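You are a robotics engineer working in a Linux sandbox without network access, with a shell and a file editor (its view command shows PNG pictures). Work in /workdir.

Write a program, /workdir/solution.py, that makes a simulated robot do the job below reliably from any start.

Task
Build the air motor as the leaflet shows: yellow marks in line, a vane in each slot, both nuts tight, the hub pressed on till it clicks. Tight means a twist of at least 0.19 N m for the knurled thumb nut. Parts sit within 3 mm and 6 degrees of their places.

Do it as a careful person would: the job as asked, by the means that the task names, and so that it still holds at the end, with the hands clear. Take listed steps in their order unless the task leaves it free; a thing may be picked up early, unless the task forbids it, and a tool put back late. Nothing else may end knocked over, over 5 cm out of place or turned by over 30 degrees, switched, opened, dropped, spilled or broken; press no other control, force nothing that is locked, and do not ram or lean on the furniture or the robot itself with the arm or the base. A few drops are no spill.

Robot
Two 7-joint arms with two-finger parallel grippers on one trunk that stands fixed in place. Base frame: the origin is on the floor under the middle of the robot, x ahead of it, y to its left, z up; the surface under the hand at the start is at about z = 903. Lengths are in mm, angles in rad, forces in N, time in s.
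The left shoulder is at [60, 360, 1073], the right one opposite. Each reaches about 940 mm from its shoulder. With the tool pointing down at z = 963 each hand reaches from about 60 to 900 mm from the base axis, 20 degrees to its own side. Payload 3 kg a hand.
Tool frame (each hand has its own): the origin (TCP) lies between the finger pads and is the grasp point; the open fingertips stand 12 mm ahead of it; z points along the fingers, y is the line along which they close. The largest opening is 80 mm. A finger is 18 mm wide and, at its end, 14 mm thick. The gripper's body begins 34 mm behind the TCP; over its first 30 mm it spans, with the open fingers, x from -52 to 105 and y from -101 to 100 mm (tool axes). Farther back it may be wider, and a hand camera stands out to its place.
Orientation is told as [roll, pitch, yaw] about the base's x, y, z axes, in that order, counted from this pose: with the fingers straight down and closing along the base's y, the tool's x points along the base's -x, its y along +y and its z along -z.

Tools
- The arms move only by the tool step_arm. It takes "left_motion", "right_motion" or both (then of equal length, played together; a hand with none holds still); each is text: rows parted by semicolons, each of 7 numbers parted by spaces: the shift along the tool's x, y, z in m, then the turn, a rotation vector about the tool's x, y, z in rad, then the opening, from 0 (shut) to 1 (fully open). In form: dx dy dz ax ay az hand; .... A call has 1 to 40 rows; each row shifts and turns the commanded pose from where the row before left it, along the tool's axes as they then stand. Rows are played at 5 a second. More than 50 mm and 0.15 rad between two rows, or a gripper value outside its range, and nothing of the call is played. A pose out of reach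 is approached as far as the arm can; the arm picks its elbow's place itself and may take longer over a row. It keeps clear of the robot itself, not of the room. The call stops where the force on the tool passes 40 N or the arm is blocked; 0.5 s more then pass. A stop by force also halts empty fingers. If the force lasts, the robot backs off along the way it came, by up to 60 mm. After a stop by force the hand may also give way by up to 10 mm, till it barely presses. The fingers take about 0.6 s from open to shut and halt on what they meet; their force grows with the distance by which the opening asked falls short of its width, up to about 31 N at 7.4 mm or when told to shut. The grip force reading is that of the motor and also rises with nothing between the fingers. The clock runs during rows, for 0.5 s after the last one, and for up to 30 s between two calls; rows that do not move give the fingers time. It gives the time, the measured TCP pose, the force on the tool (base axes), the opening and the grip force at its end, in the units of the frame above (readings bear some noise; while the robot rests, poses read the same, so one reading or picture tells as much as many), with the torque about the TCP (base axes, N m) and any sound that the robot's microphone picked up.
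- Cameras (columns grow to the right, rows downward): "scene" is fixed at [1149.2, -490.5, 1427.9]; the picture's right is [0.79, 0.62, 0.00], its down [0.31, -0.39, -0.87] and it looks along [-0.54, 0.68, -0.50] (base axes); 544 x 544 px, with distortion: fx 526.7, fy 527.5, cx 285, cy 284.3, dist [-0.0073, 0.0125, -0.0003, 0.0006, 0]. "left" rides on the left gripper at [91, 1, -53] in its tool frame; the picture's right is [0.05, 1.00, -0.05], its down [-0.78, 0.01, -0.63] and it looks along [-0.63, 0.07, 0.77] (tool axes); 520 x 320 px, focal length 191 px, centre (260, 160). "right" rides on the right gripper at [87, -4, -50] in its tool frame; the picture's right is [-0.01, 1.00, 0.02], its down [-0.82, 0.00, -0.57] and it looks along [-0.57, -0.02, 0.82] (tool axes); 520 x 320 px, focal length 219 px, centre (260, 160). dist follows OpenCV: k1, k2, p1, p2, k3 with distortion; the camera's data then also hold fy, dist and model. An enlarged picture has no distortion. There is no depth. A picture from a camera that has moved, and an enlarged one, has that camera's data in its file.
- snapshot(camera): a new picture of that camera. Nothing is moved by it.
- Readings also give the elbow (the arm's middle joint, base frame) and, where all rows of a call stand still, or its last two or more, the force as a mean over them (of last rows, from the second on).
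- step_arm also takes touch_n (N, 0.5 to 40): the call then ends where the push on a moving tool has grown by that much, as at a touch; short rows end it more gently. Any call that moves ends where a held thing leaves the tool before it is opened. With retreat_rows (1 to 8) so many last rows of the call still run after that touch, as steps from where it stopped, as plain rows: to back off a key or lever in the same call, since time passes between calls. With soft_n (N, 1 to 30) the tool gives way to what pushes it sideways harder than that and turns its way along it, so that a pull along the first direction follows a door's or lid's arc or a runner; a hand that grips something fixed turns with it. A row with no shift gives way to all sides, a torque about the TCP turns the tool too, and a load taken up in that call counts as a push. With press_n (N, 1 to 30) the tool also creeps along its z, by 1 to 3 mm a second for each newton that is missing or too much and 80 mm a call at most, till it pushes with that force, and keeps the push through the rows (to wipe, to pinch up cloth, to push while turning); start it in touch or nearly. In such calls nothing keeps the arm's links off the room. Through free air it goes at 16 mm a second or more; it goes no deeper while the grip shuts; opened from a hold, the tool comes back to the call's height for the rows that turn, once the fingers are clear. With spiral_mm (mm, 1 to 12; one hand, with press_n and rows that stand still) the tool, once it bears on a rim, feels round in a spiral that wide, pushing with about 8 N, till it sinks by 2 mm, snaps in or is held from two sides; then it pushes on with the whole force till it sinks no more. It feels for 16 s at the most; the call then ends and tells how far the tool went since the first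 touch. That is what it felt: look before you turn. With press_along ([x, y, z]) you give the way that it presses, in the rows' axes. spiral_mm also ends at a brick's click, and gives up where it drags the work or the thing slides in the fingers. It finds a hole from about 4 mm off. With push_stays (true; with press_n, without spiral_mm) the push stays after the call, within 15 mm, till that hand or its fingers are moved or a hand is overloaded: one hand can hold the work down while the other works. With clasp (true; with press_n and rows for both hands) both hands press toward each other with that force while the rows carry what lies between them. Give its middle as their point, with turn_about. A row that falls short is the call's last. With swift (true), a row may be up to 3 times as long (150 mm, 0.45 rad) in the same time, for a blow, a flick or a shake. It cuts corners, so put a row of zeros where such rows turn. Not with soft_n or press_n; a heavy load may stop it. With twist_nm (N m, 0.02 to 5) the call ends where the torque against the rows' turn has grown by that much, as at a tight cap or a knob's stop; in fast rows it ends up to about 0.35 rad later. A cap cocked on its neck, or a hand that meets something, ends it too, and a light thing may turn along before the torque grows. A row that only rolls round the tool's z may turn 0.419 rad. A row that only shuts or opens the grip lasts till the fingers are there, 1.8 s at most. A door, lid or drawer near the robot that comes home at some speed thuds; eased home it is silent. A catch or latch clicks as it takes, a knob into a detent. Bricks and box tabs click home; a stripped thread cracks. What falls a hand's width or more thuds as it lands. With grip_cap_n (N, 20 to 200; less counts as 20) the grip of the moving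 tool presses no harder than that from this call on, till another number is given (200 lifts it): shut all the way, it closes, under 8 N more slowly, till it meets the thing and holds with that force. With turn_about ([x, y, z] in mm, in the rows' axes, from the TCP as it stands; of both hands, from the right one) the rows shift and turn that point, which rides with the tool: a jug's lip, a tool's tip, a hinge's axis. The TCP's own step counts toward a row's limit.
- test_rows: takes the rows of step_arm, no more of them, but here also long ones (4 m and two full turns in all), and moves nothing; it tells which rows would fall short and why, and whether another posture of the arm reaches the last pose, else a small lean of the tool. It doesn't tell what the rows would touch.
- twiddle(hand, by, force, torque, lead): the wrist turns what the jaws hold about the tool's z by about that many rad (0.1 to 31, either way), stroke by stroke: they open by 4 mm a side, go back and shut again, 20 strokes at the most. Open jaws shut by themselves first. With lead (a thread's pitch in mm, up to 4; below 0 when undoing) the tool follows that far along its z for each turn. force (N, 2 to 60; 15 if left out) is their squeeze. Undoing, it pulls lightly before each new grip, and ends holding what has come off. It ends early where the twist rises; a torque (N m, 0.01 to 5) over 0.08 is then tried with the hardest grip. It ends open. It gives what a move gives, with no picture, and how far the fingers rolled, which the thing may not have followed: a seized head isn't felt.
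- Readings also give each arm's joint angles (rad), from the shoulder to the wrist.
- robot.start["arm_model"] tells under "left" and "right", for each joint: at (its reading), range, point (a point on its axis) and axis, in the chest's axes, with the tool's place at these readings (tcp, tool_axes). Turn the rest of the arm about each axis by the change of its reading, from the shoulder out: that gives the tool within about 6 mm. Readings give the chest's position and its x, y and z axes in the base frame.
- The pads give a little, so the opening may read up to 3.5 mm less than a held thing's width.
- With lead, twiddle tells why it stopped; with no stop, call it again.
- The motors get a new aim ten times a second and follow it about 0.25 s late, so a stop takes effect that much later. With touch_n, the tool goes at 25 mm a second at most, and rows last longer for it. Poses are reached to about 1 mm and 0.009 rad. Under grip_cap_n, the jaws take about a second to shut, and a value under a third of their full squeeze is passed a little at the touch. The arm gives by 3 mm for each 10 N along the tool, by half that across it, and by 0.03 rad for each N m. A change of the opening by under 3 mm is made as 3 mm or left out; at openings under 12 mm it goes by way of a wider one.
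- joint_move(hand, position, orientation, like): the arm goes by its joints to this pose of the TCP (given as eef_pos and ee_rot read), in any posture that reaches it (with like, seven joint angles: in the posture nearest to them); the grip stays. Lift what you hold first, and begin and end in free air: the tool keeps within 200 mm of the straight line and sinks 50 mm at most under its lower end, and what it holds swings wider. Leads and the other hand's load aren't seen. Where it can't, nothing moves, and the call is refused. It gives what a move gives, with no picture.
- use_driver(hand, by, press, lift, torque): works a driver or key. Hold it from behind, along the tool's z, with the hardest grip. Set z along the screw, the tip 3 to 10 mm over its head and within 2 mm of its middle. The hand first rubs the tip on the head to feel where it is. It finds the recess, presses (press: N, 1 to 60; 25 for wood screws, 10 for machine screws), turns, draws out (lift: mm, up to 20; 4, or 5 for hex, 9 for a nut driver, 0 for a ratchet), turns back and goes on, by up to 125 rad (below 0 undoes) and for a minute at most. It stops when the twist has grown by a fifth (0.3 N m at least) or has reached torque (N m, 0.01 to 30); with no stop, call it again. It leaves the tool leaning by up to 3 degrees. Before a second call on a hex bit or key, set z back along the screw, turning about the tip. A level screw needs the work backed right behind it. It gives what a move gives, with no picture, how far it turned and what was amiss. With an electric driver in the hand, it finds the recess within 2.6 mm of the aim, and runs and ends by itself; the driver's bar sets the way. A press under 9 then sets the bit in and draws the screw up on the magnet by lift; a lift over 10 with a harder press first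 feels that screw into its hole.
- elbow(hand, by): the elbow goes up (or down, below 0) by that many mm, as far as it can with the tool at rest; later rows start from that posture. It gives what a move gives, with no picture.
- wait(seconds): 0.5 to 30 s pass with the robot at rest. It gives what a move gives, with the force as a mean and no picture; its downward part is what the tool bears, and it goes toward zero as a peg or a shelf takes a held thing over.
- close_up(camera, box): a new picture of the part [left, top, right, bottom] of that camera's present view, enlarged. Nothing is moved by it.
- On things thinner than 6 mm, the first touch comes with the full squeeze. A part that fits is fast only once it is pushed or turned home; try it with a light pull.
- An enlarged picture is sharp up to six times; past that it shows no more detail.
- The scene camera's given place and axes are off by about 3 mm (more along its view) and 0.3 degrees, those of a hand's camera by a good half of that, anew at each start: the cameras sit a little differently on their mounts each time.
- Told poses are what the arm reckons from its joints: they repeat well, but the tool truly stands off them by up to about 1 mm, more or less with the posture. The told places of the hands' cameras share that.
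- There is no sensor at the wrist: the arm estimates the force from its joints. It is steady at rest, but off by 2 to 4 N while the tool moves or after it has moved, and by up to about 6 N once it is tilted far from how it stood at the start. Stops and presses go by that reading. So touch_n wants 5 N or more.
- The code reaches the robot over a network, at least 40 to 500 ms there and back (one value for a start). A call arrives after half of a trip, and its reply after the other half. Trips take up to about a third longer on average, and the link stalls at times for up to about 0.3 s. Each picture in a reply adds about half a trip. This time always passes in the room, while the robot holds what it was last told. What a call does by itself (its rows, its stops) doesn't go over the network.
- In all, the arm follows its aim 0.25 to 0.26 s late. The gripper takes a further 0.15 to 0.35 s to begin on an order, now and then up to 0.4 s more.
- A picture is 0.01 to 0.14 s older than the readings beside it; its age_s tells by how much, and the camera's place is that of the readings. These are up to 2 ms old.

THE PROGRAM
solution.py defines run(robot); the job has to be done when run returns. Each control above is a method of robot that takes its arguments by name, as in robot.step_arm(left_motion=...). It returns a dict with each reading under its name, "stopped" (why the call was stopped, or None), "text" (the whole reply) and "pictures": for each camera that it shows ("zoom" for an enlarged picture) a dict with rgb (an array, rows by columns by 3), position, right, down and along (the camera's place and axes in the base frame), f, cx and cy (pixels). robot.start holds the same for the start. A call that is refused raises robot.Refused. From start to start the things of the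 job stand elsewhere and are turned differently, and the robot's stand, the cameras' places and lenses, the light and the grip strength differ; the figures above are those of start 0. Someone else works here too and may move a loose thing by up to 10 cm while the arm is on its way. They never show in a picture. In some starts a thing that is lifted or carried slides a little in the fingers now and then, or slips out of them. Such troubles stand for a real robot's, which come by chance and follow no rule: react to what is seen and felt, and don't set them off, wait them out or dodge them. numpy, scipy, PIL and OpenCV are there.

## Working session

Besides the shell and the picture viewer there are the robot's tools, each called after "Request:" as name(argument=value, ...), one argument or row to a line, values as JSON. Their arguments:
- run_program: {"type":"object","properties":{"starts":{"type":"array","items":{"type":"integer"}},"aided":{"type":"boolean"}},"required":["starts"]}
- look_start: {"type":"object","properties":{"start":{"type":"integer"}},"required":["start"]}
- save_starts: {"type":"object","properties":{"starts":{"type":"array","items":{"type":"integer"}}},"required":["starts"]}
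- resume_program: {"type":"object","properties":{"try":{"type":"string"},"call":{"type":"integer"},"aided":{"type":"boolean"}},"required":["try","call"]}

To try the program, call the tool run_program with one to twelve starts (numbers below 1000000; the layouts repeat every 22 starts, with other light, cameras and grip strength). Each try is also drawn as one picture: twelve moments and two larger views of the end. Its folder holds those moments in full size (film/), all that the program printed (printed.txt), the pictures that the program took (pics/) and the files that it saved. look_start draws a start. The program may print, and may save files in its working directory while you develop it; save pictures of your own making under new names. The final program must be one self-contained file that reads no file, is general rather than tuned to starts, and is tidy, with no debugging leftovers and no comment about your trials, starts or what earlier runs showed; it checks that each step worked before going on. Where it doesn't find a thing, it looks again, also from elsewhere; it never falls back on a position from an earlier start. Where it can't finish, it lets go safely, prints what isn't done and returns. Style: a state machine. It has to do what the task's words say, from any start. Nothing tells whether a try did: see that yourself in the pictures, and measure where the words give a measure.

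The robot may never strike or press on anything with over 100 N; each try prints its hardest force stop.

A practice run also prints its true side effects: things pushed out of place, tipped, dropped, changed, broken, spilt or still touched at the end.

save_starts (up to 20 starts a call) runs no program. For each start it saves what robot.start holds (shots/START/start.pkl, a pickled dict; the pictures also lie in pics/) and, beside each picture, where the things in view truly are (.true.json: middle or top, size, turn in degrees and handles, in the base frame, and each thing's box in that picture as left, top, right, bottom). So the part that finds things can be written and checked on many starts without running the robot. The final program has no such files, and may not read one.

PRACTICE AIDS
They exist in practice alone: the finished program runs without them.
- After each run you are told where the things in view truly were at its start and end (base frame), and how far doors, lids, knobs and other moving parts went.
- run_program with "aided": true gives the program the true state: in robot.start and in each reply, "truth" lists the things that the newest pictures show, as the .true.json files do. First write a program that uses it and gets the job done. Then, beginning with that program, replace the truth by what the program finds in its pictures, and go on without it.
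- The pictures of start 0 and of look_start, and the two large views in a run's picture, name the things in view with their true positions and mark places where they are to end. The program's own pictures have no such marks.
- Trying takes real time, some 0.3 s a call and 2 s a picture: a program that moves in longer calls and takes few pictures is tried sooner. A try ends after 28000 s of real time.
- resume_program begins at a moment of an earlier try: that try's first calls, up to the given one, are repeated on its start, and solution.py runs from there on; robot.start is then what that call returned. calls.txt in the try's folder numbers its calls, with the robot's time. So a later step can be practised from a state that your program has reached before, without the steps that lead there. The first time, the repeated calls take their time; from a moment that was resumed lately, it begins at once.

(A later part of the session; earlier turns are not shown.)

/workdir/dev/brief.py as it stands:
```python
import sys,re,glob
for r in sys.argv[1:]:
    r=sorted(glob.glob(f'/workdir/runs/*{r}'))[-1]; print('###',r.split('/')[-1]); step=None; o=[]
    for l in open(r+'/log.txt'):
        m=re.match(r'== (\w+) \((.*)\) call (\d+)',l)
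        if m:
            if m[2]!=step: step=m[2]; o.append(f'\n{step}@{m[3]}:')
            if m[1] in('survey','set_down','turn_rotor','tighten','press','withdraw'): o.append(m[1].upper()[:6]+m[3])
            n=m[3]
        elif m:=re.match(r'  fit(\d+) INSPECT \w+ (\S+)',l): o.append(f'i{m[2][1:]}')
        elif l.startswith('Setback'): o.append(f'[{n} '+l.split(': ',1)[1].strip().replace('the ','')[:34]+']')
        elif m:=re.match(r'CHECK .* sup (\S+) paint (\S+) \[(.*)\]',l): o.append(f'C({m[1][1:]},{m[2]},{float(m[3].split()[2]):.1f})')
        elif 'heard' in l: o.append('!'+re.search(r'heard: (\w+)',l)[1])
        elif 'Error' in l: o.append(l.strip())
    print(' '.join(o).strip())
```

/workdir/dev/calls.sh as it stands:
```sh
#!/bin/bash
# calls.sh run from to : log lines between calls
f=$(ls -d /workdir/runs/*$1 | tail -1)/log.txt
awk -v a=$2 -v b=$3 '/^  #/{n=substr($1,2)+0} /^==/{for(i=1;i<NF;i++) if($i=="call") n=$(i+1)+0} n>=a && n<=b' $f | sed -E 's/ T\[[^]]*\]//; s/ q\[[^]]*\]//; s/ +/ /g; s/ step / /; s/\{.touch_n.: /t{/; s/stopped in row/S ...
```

```bash
cd /workdir && cat src/e_arm.py src/d_bench.py src/b_parts.py
```

```text
# ---------------------------------------------------------------- arms


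class Chain:
    """Forward and inverse kinematics of one arm, for many postures at once."""

    MARGINS = np.array([0.12, 0.12, 0.12, 0.12, 0.2, 0.15, 0.35])
    STRETCHED = 0.62

    def __init__(self, model, chest):
        self.rest = np.array(model["at"])
        self.low, self.high = np.array(model["range"]).T + [self.MARGINS, -self.MARGINS]
        self.low[3] = self.STRETCHED
        self.points = carry(chest, model["point"])
        self.axes = unit(np.array(model["axis"]) @ chest[:3, :3].T)
        self.tool = shift(*model["tcp"])
        self.tool[:3, :3] = np.array(model["tool_axes"]).T
        self.tool = chest @ self.tool
        self.shoulder = self.points[0]
        self.twists = np.zeros((7, 1, 4, 4))
        self.twists[:, 0, :3, :3] = np.cross(np.eye(3), self.axes[:, None])
        self.twists[:, 0, :3, 3] = np.cross(self.points, self.axes)

    def forward(self, joints):
        """Tool poses, and a point and the axis of each joint, for rows of joint angles."""
        angles = (joints - self.rest).T[..., None, None]
        steps = np.eye(4) + np.sin(angles) * self.twists + (1 - np.cos(angles)) * (self.twists @ self.twists)
        poses = np.stack(list(itertools.accumulate(steps, np.matmul)), 1)
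        points, axes = ((poses[..., :3, :3] @ vectors[..., None])[..., 0] for vectors in (self.points, self.axes))
        return poses[:, -1] @ self.tool, points + poses[..., :3, 3], axes

    def forearms(self, joints):
        """For each posture, a frame in the wrist whose x is the wrist's axis and whose z reaches to the elbow."""
        _, points, axes = self.forward(joints)
        frames = np.tile(np.eye(4), (len(joints), 1, 1))
        frames[:, :3, 0], frames[:, :3, 2], frames[:, :3, 3] = axes[:, 5], points[:, 3] - points[:, 5], points[:, 5]
        return frames

    def solve(self, goals, seeds, rounds=25):
        """Joint angles with the elbow up, and whether each goal is reached."""
        goals = np.asarray(goals)
        joints = np.array(np.broadcast_to(seeds, (len(goals), 7)))
        for _ in range(rounds):
            poses, points, axes = self.forward(joints)
            miss = goals[:, :3, :3] @ poses[:, :3, :3].transpose(0, 2, 1)
            sines = miss[:, [2, 0, 1], [1, 2, 0]] - miss[:, [1, 2, 0], [2, 0, 1]]
            twist = unit(sines) * np.arctan2(np.linalg.norm(sines, axis=1), miss.trace(0, 1, 2) - 1)[:, None]
            error = np.c_[(goals - poses)[:, :3, 3] / 300, twist, -0.03 * joints[:, 2]]
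            slope = np.zeros((len(goals), 7, 7))
            slope[..., :3] = np.cross(axes, poses[:, None, :3, 3] - points) / 300
            slope[..., 3:6] = axes
            slope[:, 2, 6] = 0.03
            step = np.linalg.solve(slope @ slope.transpose(0, 2, 1) + 1e-3 * np.eye(7), slope @ error[..., None])[..., 0]
            step /= np.maximum(1, np.abs(step).max(1, keepdims=True) / 0.35)
            joints = np.clip(joints + step, self.low, self.high)
        return joints, np.abs(error[:, :6]).max(1) < 0.003

    def postures(self, goals):
        """As solve, beginning from a plain posture that faces each goal."""
        goals = np.asarray(goals)
        out = goals[:, :3, 3] - self.shoulder
        bearing = np.arctan2(out[:, 1], out[:, 0])
        heading = np.arctan2(-goals[:, 0, 1] - goals[:, 1, 0], goals[:, 1, 1] - goals[:, 0, 0])
        sense = np.sign(self.axes[0, 2])
        seeds = np.tile([0.0, 0.3, 0.0, 1.7, 0.0, 1.1, 0.0], (len(goals), 1))
        seeds[:, 0] = sense * bearing
        middle = (self.low[6] + self.high[6]) / 2
        seeds[:, 6] = middle + wrapped(sense * (bearing - heading) - middle)
        return self.solve(goals, seeds)

    def strain(self, joints):
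        """A cost that grows as the arm nears the end of its reach or of a joint's range."""
        room = np.minimum(joints - self.low, self.high - joints)
        return np.maximum(0.3 - room, 0).sum(1)


class Setback(Exception):
    """A step did not work."""


class Arm:
    """One arm with its gripper and its camera. The aim is the commanded pose, to which rows add."""

    def __init__(self, robot, name):
        self.robot, self.name, self.clicks = robot, name, 0
        self.note(robot.start)
        self.aim, self.adrift, self.opening = self.pose, False, WIDEST
        chest = shift(*robot.start["chest position"])
        chest[:3, :3] = np.array(robot.start["chest axes"]).T
        self.chain = Chain(robot.start["arm_model"][name], chest)
        self.side = np.sign(self.chain.shoulder[1])
        picture = robot.start["pictures"][name]
        self.mount, self.mount_error = inverse(self.pose) @ camera_pose(picture), np.eye(4)
        self.focal, self.frame = picture["f"], np.array(picture["rgb"].shape[1::-1], float)

    def note(self, reply):
        self.reply = reply
        roll, pitch, yaw = reply[f"{self.name}_ee_rot"]
        self.pose = shift(*reply[f"{self.name}_eef_pos"]) @ turn(z=yaw) @ turn(y=pitch) @ turn(x=roll) @ DOWN
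        self.joints = np.array(reply[f"{self.name}_joint angles"])
        self.width, self.twist = reply[f"{self.name}_gripper_width"], reply[f"{self.name}_ft_torque"][2]
        self.clicks += any(line.startswith("heard") and ("click" in line or "snap" in line)
                           for line in reply.get("text", "").splitlines())

    def play(self, poses, **options):
        """Play one row for each pose; tell whether the rows ran to their end."""
        for first in range(0, len(poses), 40):
            aims, rows = [self.aim], []
            for pose in poses[first:first + 40]:
                change = inverse(aims[-1]) @ pose
                way, twist = change[:3, 3].round(1), turn_between(np.eye(4), change).round(3)
                aims.append(aims[-1] @ shift(*way) @ turn(*twist))
                rows.append(" ".join(f"{value:.4f}" for value in (*way / 1000, *twist, self.opening / WIDEST)))
            self.note(self.robot.step_arm(**{f"{self.name}_motion": ";".join(rows)}, **options))
            self.aim, stop = aims[-1], self.reply["stopped"]
            if "press_n" in options or stop and "row's line" not in stop:
                self.aim, self.adrift = self.pose, True
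            elif stop:
                nearest = min(aims, key=lambda aim: gap(aim, self.pose))
                self.aim = raised(nearest, self.pose[2, 3] - nearest[2, 3])
            if stop:
                return False
        return True

    def move(self, *goals, pace=30.0, swing=0.14, **options):
        """Go through the poses, by at most pace mm and swing rad a row."""
        poses = [self.aim]
        for goal in goals:
            poses += steps_between(poses[-1], goal, pace, swing)
        return self.play(poses[1:], **options)

    def go(self, *goals, **options):
        """Move through free air and come to rest."""
        for _ in range(3):
            if not self.move(*goals, goals[-1], **options):
                raise Setback(f"the {self.name} arm was {self.reply['stopped']}")
            astray = gap(self.aim, self.pose) > 3.5
            share = 1 if astray or self.adrift else 0.2
            self.aim = turned(shift(*share * (self.pose - self.aim)[:3, 3]) @ self.aim, share * turn_between(self.aim, self.pose))
            self.adrift, goals = False, goals[-1:]
            if not astray:
                return
        raise Setback(f"the {self.name} arm fell short")

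    def feel_down(self, goal, force=8.0, pace=2.5):
        """Go straight down until the goal or a touch that repeats; tell how far above the goal that is."""
        height = np.inf
        while not self.move(goal, pace=pace, touch_n=force) and self.pose[2, 3] < height - 0.7:
            height, pace = self.pose[2, 3], min(pace, 1.5)
        return self.pose[2, 3] - goal[2, 3]

    def bear_down(self, goal, force):
        """Go slowly toward a goal, in one call, till the push has grown by a force; then ease off."""
        if self.move(goal, pace=max(gap(self.aim, goal) / 39, 1), touch_n=force):
            self.move(raised(self.aim, (self.pose - self.aim)[2, 3]), pace=5)

    def push_down(self, force, rows=6, **options):
        self.play([self.aim] * rows, press_n=force, press_along=[float(v) for v in -self.aim[2, :3]], **options)

    def spin(self, angle, creep=0.0):
        """Let the fingers get to their opening, then turn clockwise about the TCP by an angle, and slowly on by creep."""
        axis, swing = (self.aim[:3, 2], 0.4) if tilt_of(self.aim) > np.pi - 0.02 else (-UP, 0.14)
        angles = np.r_[np.sign(angle) * spread_over(0, abs(angle), swing), angle + spread_over(0, creep, 0.03)]
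        if not self.play([turned(self.aim, part * axis) for part in angles]):
            raise Setback(f"the {self.name} hand was {self.reply['stopped']}")

    def set_opening(self, opening):
        self.opening = opening
        self.play([self.aim] * (2 + int(abs(opening - self.width) / 25)))

    def lift(self, height):
        self.go(raised(self.aim, height), pace=7)

    def twiddle(self, **options):
        self.note(self.robot.twiddle(hand=self.name, **options))
        self.aim, self.adrift, self.opening = self.pose, True, min(self.width, WIDEST)

    def view_of(self, picture):
        self.pose = camera_pose(picture) @ inverse(self.mount)
        return View(picture, self.pose @ self.mount_error @ self.mount, [(fingers(round(self.width)), self.pose)])

    def wide_view(self):
        return self.view_of(self.robot.snapshot(camera=self.name)["pictures"][self.name])

    def close_view(self, point, span):
        """An enlarged picture that takes in span mm round a point."""
        local = carry(inverse(self.pose @ self.mount), point)
        gain = self.focal / max(local[2], 1.0)
        half = self.frame / 2 * np.clip(span * gain / self.frame[1], 1 / 6, 1)
        middle = np.clip(self.frame / 2 + local[:2] * gain, half, self.frame - half)
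        box = [float(v) for v in (*(middle - half), *(middle + half))]
        return self.view_of(self.robot.close_up(camera=self.name, box=box)["pictures"]["zoom"])

    def calibrate(self):
        """Find where the camera truly sits, from how it sees the open fingertips."""
        view = self.close_view(carry(self.pose, [5, 0, 0]), 74)
        view.screens = []
        tool, tips = self.pose, fingertip_edges(WIDEST)
        moves = lattice((8.1, 8.1, 8.1), 0.8)
        guess = shift(*moves[scan(tips, tool, moves, [view], 0.6, step=1.0).argmax()]) @ tool
        found = fit(tips, guess, [view], (2, 2, 2, 0.002, 0.002, 0.002), widths=(0.8, 0.4, 0.2, 0.15))
        if found.support < 0.55:
            raise Setback(f"the {self.name} camera does not show its fingertips clearly")
        self.mount_error = inverse(found.pose) @ tool @ self.mount_error


# ---------------------------------------------------------------- what is known of the bench

SURE, DOUBTFUL = 0.6, 0.2  # the merits above which a find is taken to be real, and below which it is not
SMUDGE = 3.0  # the height given to whatever shows on the floor but is too low to be measured


@dataclass(eq=False)
class Thing:
    kind: str
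    shape: Shape
    pose: np.ndarray
    merit: float = 1.0
    refusals: int = 0

    @property
    def middle(self):
        return carry(self.pose, self.shape.middle)

    @property
    def skin(self):
        return carry(self.pose, self.shape.skin)


class Bench:
    """The board with its fixtures, the motor as far as it is built, the finds that may be loose parts, and clutter."""

    def __init__(self, base_pose, size):
        self.size, self.shapes = size, kit_shapes(size)
        self.base, self.fixtures = (Thing(kind, self.shapes[kind], base_pose) for kind in ("base", "fixtures"))
        self.board, self.board_half = self.at(*BOARD_CENTRE), BOARD_HALF * size
        self.board_top, self.table_top = base_pose[2, 3], base_pose[2, 3] - BOARD_THICKNESS * size
        self.built, self.leads, self.duds = [self.base], [], []
        self.tall, self.smudges, self.grey = np.zeros((0, 3)), np.zeros((0, 3)), None

    @property
    def clutter(self):
        return np.vstack([self.tall, self.smudges])

    def at(self, x=0.0, y=0.0, z=0.0):
        """The pose at a nominal place in the frame of the motor's base."""
        return self.base.pose @ shift(x * self.size, y * self.size, z * self.size)

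    def beyond_board(self, points):
        """How far outside the board's outline each point is; below zero, inside."""
        return (np.abs(carry(inverse(self.board), points)[..., :2]) - self.board_half).max(-1)

    def floor(self, points):
        return np.where(self.beyond_board(points) < -6, self.board_top, self.table_top)

    def fitted(self, kind):
        return [thing for thing in self.built if thing.kind == kind]

    def likeliest(self, kind):
        """The best finds of a kind, as many as are still to be fitted."""
        leads = [thing for thing in self.leads if thing.kind == kind and thing.merit > DOUBTFUL]
        return sorted(leads, key=lambda thing: -thing.merit)[:KIT[kind] - len(self.fitted(kind))]

    @property
    def things(self):
        return [self.fixtures, *self.built, *(thing for kind in KIT for thing in self.likeliest(kind))]

    def others(self, *without):
        return [(thing.shape, thing.pose) for thing in self.things if thing not in without]


def apart_from(things, points):
    """The points that do not lie on one of the things."""
    for thing in things:
        skin = thing.skin
        points = points[(cKDTree(skin[:, :2]).query(points[:, :2])[0] > 20) | (points[:, 2] > skin[:, 2].max() + 30)]
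    return points


@dataclass
class Area:
    """A rectangle on the bench."""
    centre: np.ndarray
    half: tuple

    def spots(self, step):
        return carry(self.centre, lattice((*self.half, 0), step))

    def holds(self, points):
        return (np.abs(carry(inverse(self.centre), points)[..., :2]) < self.half).all(-1)


class Relief:
    """A map of the heights round a place, each raised to the highest within a margin."""

    def __init__(self, bench, centre, half, margin, without=None, cluttered=True):
        reach = 2 if margin < 3 else 4
        self.cell, self.corner = margin / reach, centre[:2] - half
        self.count = int(2 * half / self.cell) + 1
        heights = np.full((self.count, self.count), bench.table_top, np.float32)
        blocks = [(block, pose) for shape, pose in bench.others(without) for block in shape.blocks]
        blocks.append((Block(*bench.board_half, -1, 0), bench.board))
        hulls = [carry(pose, np.vstack([block.rim(block.low), block.rim(block.high)])) for block, pose in blocks]
        for hull in sorted(hulls, key=lambda points: points[:, 2].max()):
            cv2.fillConvexPoly(heights, cv2.convexHull(self.cells(hull)), float(hull[:, 2].max()))
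        if cluttered:
            near = bench.clutter
            near = near[(np.abs(near[:, :2] - centre[:2]) < half - self.cell).all(1)]
            np.maximum.at(heights.T, tuple(self.cells(near).T), near[:, 2])
        disc = np.linalg.norm(lattice((reach, reach), 1), axis=1) < reach + 0.3
        self.heights = cv2.dilate(heights, disc.reshape(2 * reach + 1, -1).astype(np.uint8))

    def cells(self, points):
        return np.rint((points[:, :2] - self.corner) / self.cell).astype(np.int32)

    def under(self, points):
        return np.c_[points[:, :2], self.heights.T[tuple(self.cells(points).T)]]

    def headroom(self, poses, points):
        """How high the lowest of the points is above the map, in each pose."""
        if not len(poses):
            return np.zeros(0)
        onto_map = np.diag([1 / self.cell, 1 / self.cell, 1, 1]) @ shift(*-self.corner) @ poses
        points = np.c_[points, np.ones(len(points))].T.astype(np.float32)
        x, y, z = (onto_map[:, k].astype(np.float32) @ points for k in range(3))
        return (z - cv2.remap(self.heights, x, y, cv2.INTER_NEAREST, borderMode=cv2.BORDER_REPLICATE)).min(1)


# ---------------------------------------------------------------- the gripper

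FINGERTIP, TIP_EDGE = 12.0, 8.0
WIDEST = 80.0
PALM = Shape([Block(18.5, 101, -58, -34, 4), Block(26, 103, -75, -58, 8), Block(31, 104, -106, -75, 10),
              Block(17, 16.5, -80, -45, at=(-36, 0)), Block(14, 14, -90, -50, at=(96, 0)),
              Block(48, 14, -104, -64, at=(70, 0))], step=7.0)
WRIST = Shape([rod(46, -170, -106), rod(60, -270, -170), Block(32, 102, -160, -106, 20)], step=15.0)


@lru_cache(maxsize=None)
def fingers(opening):
    sections = [(8.8, 0, 14.4, -5.5, 9.5), (6.8, 0, 14.4, 9.5, FINGERTIP), (9.3, 8.3, 19.0, -11, -5.5),
                (9.8, 11, 22.5, -17, -11), (10.6, 11, 26.4, -34, -17)]
    return Shape([Block(half, (outer - inner) / 2, low, high, at=(0, side * (opening + inner + outer) / 2))
                  for side in (-1, 1) for half, inner, outer, low, high in sections], step=3.5)


def fingertip_edges(opening):
    """The edges of the fingertips as the hand's own camera sees them."""
    edges = [[(8.66, 9.43, -4.5), (8.66, 9.43, 7)], [(8.66, 14.35, -4.5), (8.66, 14.35, 7)],
             [(8.66, 2, -5.52), (8.66, 14, -5.52)], [(-8.66, 1.5, -5.52), (-8.66, 7.7, -5.52)],
             [(-8, 8.29, -5.52), (8, 8.29, -5.52)], [(6.7, 1.5, 11.32), (6.7, 13.5, 11.32)]]
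    cores = [Block(1, 1, -1, 0, at=(0, side * (opening / 2 + 5))) for side in (-1, 1)]
    return Shape(cores, [(np.array(edge) + [0, opening / 2, 0]) * [1, side, 1] for edge in edges for side in (-1, 1)])


# ---------------------------------------------------------------- the kit, at its nominal size

KIT = {"cylinder": 1, "plate": 1, "bearing": 2, "hub": 1, "vane": 4, "rotor": 1, "nut": 2}
REVERSIBLE = ("vane", "bearing")  # these fit either way up
TABLE_HEIGHT = 901.0
BOARD_CENTRE, BOARD_HALF, BOARD_THICKNESS = np.array([0.0, -30.0]), np.array([280.0, 120.0]), 12.0
STUD_X, STUD_TOP = 40.0, 99.0
DECK, CYLINDER_TOP, PLATE_TOP, POCKET_DEPTH = 32.0, 71.7, 84.7, 8.0
ROTOR_FOOT, ROTOR_FACE, ROTOR_LENGTH = 24.2, 46.8, 79.0
SHAFT_TOP = ROTOR_FOOT + ROTOR_LENGTH
VANE_RADIUS, HUB_BORE = 14.7, 14.0


def kit_shapes(size):
    """Every shape stands on its own z = 0; the yellow marks face its -y."""
    studs = [(side * STUD_X, 0) for side in (-1, 1)]
    quarters = np.arange(4) * np.pi / 2

    def slab(low, high):
        return Block(52, 28, low, high, 7.4)

    foot, deck = Block(84.4, 51.4, 0, 16), slab(16, DECK)
    stripe = [[(x, -28, DECK), (x, -28, 16), (x, -48, 16)] for x in (-4.1, 4.1)]
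    base = ([foot, deck, *(rod(3, DECK, STUD_TOP, at) for at in studs)],
            [foot.rim(0), foot.rim(16), deck.rim(16), deck.rim(DECK), ring(15.3, DECK), *stripe])

    bearing = [rod(13.9, 0, 7.9)], [ring(13.8, 0), *(ring(r, 7.9) for r in (13.8, 11.74, 8.03, 6.85))]

    slots = [line for side in (-1, 1) for line in (
        [(8, side * 3.05, ROTOR_FACE), (19.5, side * 3.05, ROTOR_FACE)],
        [(8, side * 2.25, 7.8), (19.5, side * 2.25, 7.8)],
        [(19.9, side * 2.25, 7.8), (19.9, side * 2.25, ROTOR_FACE - 1)])]
    rotor = ([rod(19.96, 7.8, ROTOR_FACE), rod(6, 0, ROTOR_LENGTH)],
             [ring(4.8, 0), ring(6, 1.2), ring(4.8, ROTOR_LENGTH), ring(6, ROTOR_LENGTH - 1.2),
              *(ring(19.96, z, start=a + 0.17, end=a + 1.4) for a in quarters for z in (7.8, ROTOR_FACE)),
              *(carry(turn(z=a), line) for a in quarters for line in slots)])

    body = slab(0, 39.7)
    faces = [line for z in (0, 39.7) for line in (body.rim(z), ring(22.5, z, (0, 2.3)), *(ring(4.47, z, at) for at in studs))]
    cylinder = [body], [*faces, *([(x, -28, 0), (x, -28, 39.7), (x, -23.5, 39.7)] for x in (-4.1, 4.1))]

    blade = Block(6.1, 1.92, 0, 38.6)
    vane = [blade], [blade.rim(0), blade.rim(38.6)]

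    lid = slab(0, 13)
    plate = [lid], [lid.rim(0), lid.rim(13), ring(15.3, 13), ring(7, 0), *(ring(3.3, z, at) for at in studs for z in (0, 13))]

    nut = ([rod(11.6, 5.2, 15.7), rod(6.9, 0, 5.2)],
           [ring(11.6, 15.7), ring(11.6, 5.2), ring(6.9, 0), ring(3.3, 0), ring(3.3, 15.7)])

    dogs = [Block(2.66, 3, 23.55, 29.75, at=(7.32, 0), yaw=k * 2 * np.pi / 3) for k in range(3)]
    hub = ([rod(10.95, 0, 23.55), *dogs],
           [ring(10.95, 0), ring(10.95, 23.55), ring(7.3, 0), *(dog.rim(29.75) for dog in dogs)])

    holders = [Block(11, 2.4, 0, 11, at=(x, y)) for x in (-67.5, -22.5, 22.5, 67.5) for y in (-114.6, -105.4)]
    pegs = [rod(radius, 0, top, (x, -110)) for x in (-200, -130) for radius, top in ((9, 7), (4.5, 11))]
    rests = [rod(11.3, 0, 8.3, (-135, -30)), *(Block(3.5, 20, 0, 7.7, at=(x, 25)) for x in (155, 235))]
    air_ports = [Block(11, 7, 16, 31, at=(x, 0)) for x in (-63, 63)]

    drawn = dict(base=base, bearing=bearing, rotor=rotor, cylinder=cylinder, vane=vane, plate=plate, nut=nut, hub=hub,
                 fixtures=(holders + pegs + rests + air_ports, []))
    return {name: Shape([block.scaled(size) for block in blocks], [np.array(line) * size for line in lines])
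            for name, (blocks, lines) in drawn.items()}
```

```bash
cd /workdir && python3 dev/brief.py 2270 2301 | cut -c1-300 | grep -v "^rotor\|^lower"; dev/calls.sh 037_start2270 208 224 260; ls runs/037_start2270 runs/037_start2270/fits | head -80 | tr '\n' ' '
```

```text
### 037_start2270
cylinder@110: i.84 SET_DO124 i.90 C(.89,0.59,0.3) 
vane 1@150: i.86 C(.52,0.91,0.2) 
vane 2@171: i.87 TURN_R175 C(.47,0.80,-0.2) 
vane 3@198: i.94 TURN_R202 TURN_R208 [222 part did not go in] [233 part did not go in] SET_DO244 i.93 [259 part did not go in] [269 part did not go in] SET_DO280 i.94 [295 part did not go in] [305 part did not go in] SET_DO316 i.94 [331 part did not go in] [341 part did not go in] SET_DO352 i.94 WIT
### 037_start2301
cylinder@110: i.72 SET_DO126 i.93 C(.71,0.46,-0.5) 
vane 1@152: i.66 C(.47,0.86,-0.0) 
vane 2@173: i.77 TURN_R177 C(.43,0.78,2.8) PRESS200 C(.59,0.88,-0.4) 
vane 3@209: i.87 TURN_R213 [227 part did not go in] [237 part did not go in] SET_DO247 i.88 [262 part did not go in] [272 part did not go in] SET_DO283 i.82 [298 part did not go in] [308 part did not go in] SET_DO318 i.78 [333 part did not go in] [343 part did not go in] SET_DO354 i.88 WITHDR367
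== plan (vane 3) call 208
== turn_rotor (vane 3) call 208
 #209 560s r 11r p[ 773.2 -8.8 1031.5] F[ 0.6 -0.4 0.3] w22.9 g0 
 fit068 sight_motor ['cylinder'] sup 0.91 d[-0.24 0.09 0.14] r[ 0. -0. -0.08] at[772.42 -9.17 955.99] tilt 0.0
 #211 563s r 9r t{8.0} p[772.5 -8.8 996.6] F[-2.1 0.3 1.2] w22.9 g0 
 left turn_rotor -0.1
 #212 569s twid r 1r {'hand': 'right', 'by': -0.74, 'force': 10} p[771.3 -9. 996.9] F[-2.2 -0.5 -0.6] w19.7 g0 fingers rolled: -0.733 / strokes: 1
 #213 572s r 8r p[ 771.5 -8.6 1041.3] F[-1.9 -0.5 -0.4] w19.7 g0 
 fit069 sight_rotor ['rotor'] sup 0.90 d[ 0.16 0.07 -0.17] r[ 0.08 -0.14 -0.23] at[773.38 -9.1 967.48] tilt 0.2
== plan (vane 3) call 214
 plan 1.4s right cost 3.17 grip 0.20 at[ 1.11 0. 43.14] z[ 0.26 0. -0.97] pick 0.85 z[ 0.05 0.27 -0.96] x[ 0.09 -0.96 -0.26]
== grasp (vane 3) call 214
 #215 578s r 12r p[647.2 -25.3 983. ] F[-0.2 0. 1.7] w14.5 g0 
 fit070 grasp ['vane'] sup 0.97 d[-0.11 -0.08 0.03] r[-0.12 0.09 -0.3 ] at[648.29 -25.66 924.15] tilt 0.2
 #217 582s r 14r t{8.0} p[647.1 -24.4 948.5] F[0.9 0. 1.9] w14.5 g0 
 left grasp 0.2
 #218 584s r 2r p[647.2 -24.4 948.8] F[1. 0. 1.7] w3.2 g25 
 #219 586s r 7r p[647.3 -24.8 983.1] F[-0.9 -0.4 -1. ] w3.2 g25 
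 fit071 measure_held ['vane'] sup 0.87 d[ 1.09 -0.24 -0.06] r[0.39 1.35 0.62] at[648.93 -23.62 961.96] tilt 15.3
 fit072 measure_held ['vane'] sup 0.90 d[ 0.18 -0.46 -0. ] r[ 1.69 0.23 -0.07] at[649.54 -26.16 959.04] tilt 5.8
 fit073 measure_held ['vane'] sup 0.88 d[-0.39 -1.22 -0.17] r[ 5.79 0.72 -0.01] at[649.5 -25.84 958.83] tilt 5.8
== carry (vane 3) call 220
 #221 592s r 19r p[ 789.1 -9.2 1060.4] F[-1.1 -1.9 -0.4] w3.2 g25 
 fit074 measure_held ['vane'] sup 0.73 d[-0.16 -0.11 -0.08] r[-0.96 -0.84 -0.99] at[ 785.05 -9.06 1038.91] tilt 7.1
 fit075 measure_held ['vane'] sup 0.77 d[-0.02 0.04 0.1 ] r[-0.81 -0.02 -0.47] at[ 787.73 -8.83 1035.75] tilt 0.7
== insert (vane 3) call 222
 fit076 sight_rotor ['rotor'] sup 0.90 d[0.01 0.25 0.11] r[ 0.08 0.02 -0.15] at[773.22 -8.91 967.77] tilt 0.1
 #224 595s r 3r p[ 790.3 -9.5 1056.6] F[-0.6 -0.3 0.4] w3.2 g25 
runs/037_start2270: calls.txt ck film film.png fits log.txt pics printed.txt solution.py views.pkl  runs/037_start2270/fits: 001.jpg 002.jpg 003.jpg 004.jpg 005.jpg 006.jpg 007.jpg 008.jpg 009.jpg 010.jpg 011.jpg 012.jpg 013.jpg 014.jpg 015.jpg 016.jpg 017.jpg 018.jpg 019.jpg 020.jpg 021.jpg 022.jpg 023.jpg 024.jpg 025.jpg 026.jpg 027.jpg 028.jpg 029.jpg 030.jpg 031.jpg 032.jpg 033.jpg 034.jpg 035.jpg 036.jpg 037.jpg 038.jpg 039.jpg 040.jpg 041.jpg 042.jpg 043.jpg 044.jpg 045.jpg 046.jpg 047.jpg 048.jpg 049.jpg 050.jpg 051.jpg 052.jpg 053.jpg 054.jpg 055.jpg 056.jpg 057.jpg 058.jpg 059.jpg 060.jpg 061.jpg 062.jpg 063.jpg 064.jpg 065.jpg 066.jpg 067.jpg 
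```

```bash
cd /workdir && dev/calls.sh 037_start2270 224 234 260; dev/calls.sh 037_start2270 175 209 200 | grep -v "^ #" | cut -c1-170; cat tmp/mont.py; python3 tmp/mont.py tmp/m.png runs/037_start2270/fits/{069,075,076,080}.jpg
```

```text
 #224 595s r 3r p[ 790.3 -9.5 1056.6] F[-0.6 -0.3 0.4] w3.2 g25 
 #225 600s r 27r t{8.0} p[ 790. -9.1 1018.5] F[-0.5 0.1 -0.4] w3.2 g25 STOP 19 : touch
 #226 602s r 20r t{8.0} p[ 789.8 -9.1 1018.5] F[-0.4 1.1 -0.3] w3.2 g25 STOP 6 : touch
 left insert 28.7
 #227 619s r 6r {'press_n': 10, 'press_along': [0.26, -0.02, 0.97], 'spiral_mm': 3} p[ 787.8 -8.4 1017.7] F[ 1.4 -1.1 7.3] w3.2 g25 the right tool went since the first touch: [-1.8, 0.9, -0.4]
 #228 621s r 12r t{8.0} p[ 787.3 -7.8 1017.8] F[ 0.1 -1.7 1.2] w3.2 g25 STOP 4 : touch
 #229 623s r 19r t{8.0} p[ 786.8 -7.4 1018. ] F[ 2.3 -1.6 -0.3] w3.2 g25 STOP 6 : touch
 left insert 28.2
Setback in INSERT: the part did not go in
== recover (vane 3) call 229
 #230 625s r 6r p[ 785.9 -6. 1053. ] F[-0.6 -0.2 -1.3] w3.2 g25 
== carry (vane 3) call 230
 #231 627s r 5r p[ 787.8 -7.2 1066.8] F[-0.3 0.7 -0.8] w3.2 g25 
 #232 628s r 2r p[ 789.3 -9.2 1068.1] F[-0.9 -0.2 -0.2] w3.2 g25 
 fit077 measure_held ['vane'] sup 0.78 d[-0.25 -0.17 -0.05] r[-0.72 0.44 -0.59] at[ 784.51 -9.43 1046.25] tilt 3.6
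 fit078 measure_held ['vane'] sup 0.76 d[-0.46 0.05 -0.22] r[-0.13 0.11 -0.09] at[ 788. -9.23 1044.14] tilt 0.2
== insert (vane 3) call 233
 fit079 sight_rotor ['rotor'] sup 0.90 d[-0.24 0.07 0.12] r[0.12 0.06 1.15] at[772.98 -9.1 967.78] tilt 0.1
== plan (vane 2) call 175
== turn_rotor (vane 2) call 175
 fit054 sight_motor ['cylinder'] sup 0.96 d[ 0.04 -0.01 -0.05] r[ 0. -0. 0.12] at[773.12 -8.9 955.92] tilt 0.0
 left turn_rotor -0.1
 fit055 sight_rotor ['rotor'] sup 0.86 d[0.05 0.24 0.1 ] r[ 0.06 -0.18 -0.25] at[773.17 -9.46 967.68] tilt 0.2
== plan (vane 2) call 181
 plan 1.1s right cost 3.31 grip 0.00 at[ 1.63 0. 41.2 ] z[ 0.26 0. -0.97] pick 0.84 z[ 0.07 0.26 -0.96] x[ 0.03 -0.96 -0.26]
== grasp (vane 2) call 181
 fit056 grasp ['vane'] sup 0.97 d[-0.17 0.17 0.05] r[-0.09 0.01 -0.01] at[648.47 5.87 923.98] tilt 0.2
 left grasp 0.3
 fit057 measure_held ['vane'] sup 0.87 d[ 0.71 -0.09 -0.06] r[1.34 0.18 0.17] at[649.11 7.94 958.45] tilt 6.4
 fit058 measure_held ['vane'] sup 0.85 d[ 0.06 -0.24 -0.23] r[ 1.01 1.08 -0.04] at[649.18 5.49 959.89] tilt 4.9
 fit059 measure_held ['vane'] sup 0.88 d[-0.55 -1.08 -0.37] r[4.86 1.28 0.1 ] at[649.16 5.65 959.79] tilt 4.9
== carry (vane 2) call 187
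 fit060 measure_held ['vane'] sup 0.79 d[ 0.18 -0.07 0.1 ] r[-0.33 -0.78 -0.63] at[ 785.84 -4.51 1039.97] tilt 7.1
 fit061 measure_held ['vane'] sup 0.82 d[ 0.08 -0. -0.03] r[-0.49 -0.23 -0.3 ] at[ 787.1 -4.02 1038.06] tilt 0.5
== insert (vane 2) call 189
 fit062 sight_rotor ['rotor'] sup 0.90 d[-0.07 -0.12 0.04] r[ 0.09 -0. -0.22] at[773.05 -9.02 967.62] tilt 0.1
 left insert -0.3
== check (vane 2) call 194
 fit063 sight_motor ['cylinder'] sup 0.91 d[-0.55 -0.34 -0.06] r[ 0. -0. 0.11] at[772.58 -9.24 955.86] tilt 0.0
 fit064 check ['vane'] sup 0.47 d[ 0.77 0.01 -1.15] r[0.12 0.61 0.66] at[787.09 -4.78 955.16] tilt 0.6
CHECK vane 2 sup 0.47 paint 0.80 [-0.03 -0.03 -0.16] tilt 0.6
== inspect (vane 3) call 198
 found vane 1s 0.94 [648. -26. 924.] t0
 fit065 INSPECT vane 0.94
== plan (vane 3) call 202
== turn_rotor (vane 3) call 202
 fit066 sight_motor ['cylinder'] sup 0.94 d[ 0.08 -0.01 -0.01] r[ 0. -0. 0.1] at[772.66 -9.25 955.85] tilt 0.0
 left turn_rotor 0.9
 fit067 sight_rotor ['rotor'] sup 0.83 d[ 0.02 -0.05 -0.13] r[ 0.13 -0.08 -0.62] at[773.47 -8.5 967.38] tilt 0.2
== plan (vane 3) call 208
== turn_rotor (vane 3) call 208
 fit068 sight_motor ['cylinder'] sup 0.91 d[-0.24 0.09 0.14] r[ 0. -0. -0.08] at[772.42 -9.17 955.99] tilt 0.0
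import sys,cv2,numpy as np
def mont(files,out,cols=3,scale=1.0,label=True):
    ims=[cv2.imread(f) if isinstance(f,str) else f for f in files]
    if scale!=1: ims=[cv2.resize(i,None,fx=scale,fy=scale,interpolation=cv2.INTER_CUBIC if scale>1 else cv2.INTER_AREA) for i in ims]
    h=max(i.shape[0] for i in ims);w=max(i.shape[1] for i in ims)
    rows=(len(ims)+cols-1)//cols
    M=np.zeros((rows*h,cols*w,3),np.uint8)
    for k,i in enumerate(ims):
        i=i.copy()
        if label and isinstance(files[k],str):
            t=files[k].split('/')[-1][:-4]
            cv2.putText(i,t,(3,14),0,0.45,(0,0,0),3);cv2.putText(i,t,(3,14),0,0.45,(0,255,255),1)
        M[k//cols*h:k//cols*h+i.shape[0],k%cols*w:k%cols*w+i.shape[1]]=i
    cv2.imwrite(out,M)
if __name__=='__main__':
    mont(sys.argv[4:],sys.argv[1],int(sys.argv[2]),float(sys.argv[3]))Traceback (most recent call last):
  File "/workdir/tmp/mont.py", line 16, in <module>
    mont(sys.argv[4:],sys.argv[1],int(sys.argv[2]),float(sys.argv[3]))
                                  ~~~^^^^^^^^^^^^^
ValueError: invalid literal for int() with base 10: 'runs/037_start2270/fits/069.jpg'
```

```bash
cd /workdir && python3 tmp/mont.py tmp/m.png 2 1.0 runs/037_start2270/fits/{062,067,069,076}.jpg && python3 -c "
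import cv2; print(cv2.imread('tmp/m.png').shape)"; dev/calls.sh 037_start2270 202 209 200 | grep twid
```

```text
(640, 1040, 3)
 #206 553s twid r 1r {'hand': 'right', 'by': 1.87, 'force': 10} p[770.1 -9.7 997.5] F[-0.6 -0.4 0.1] w19.7 g0 fingers rolled: 1.868 / strokes: 2
```

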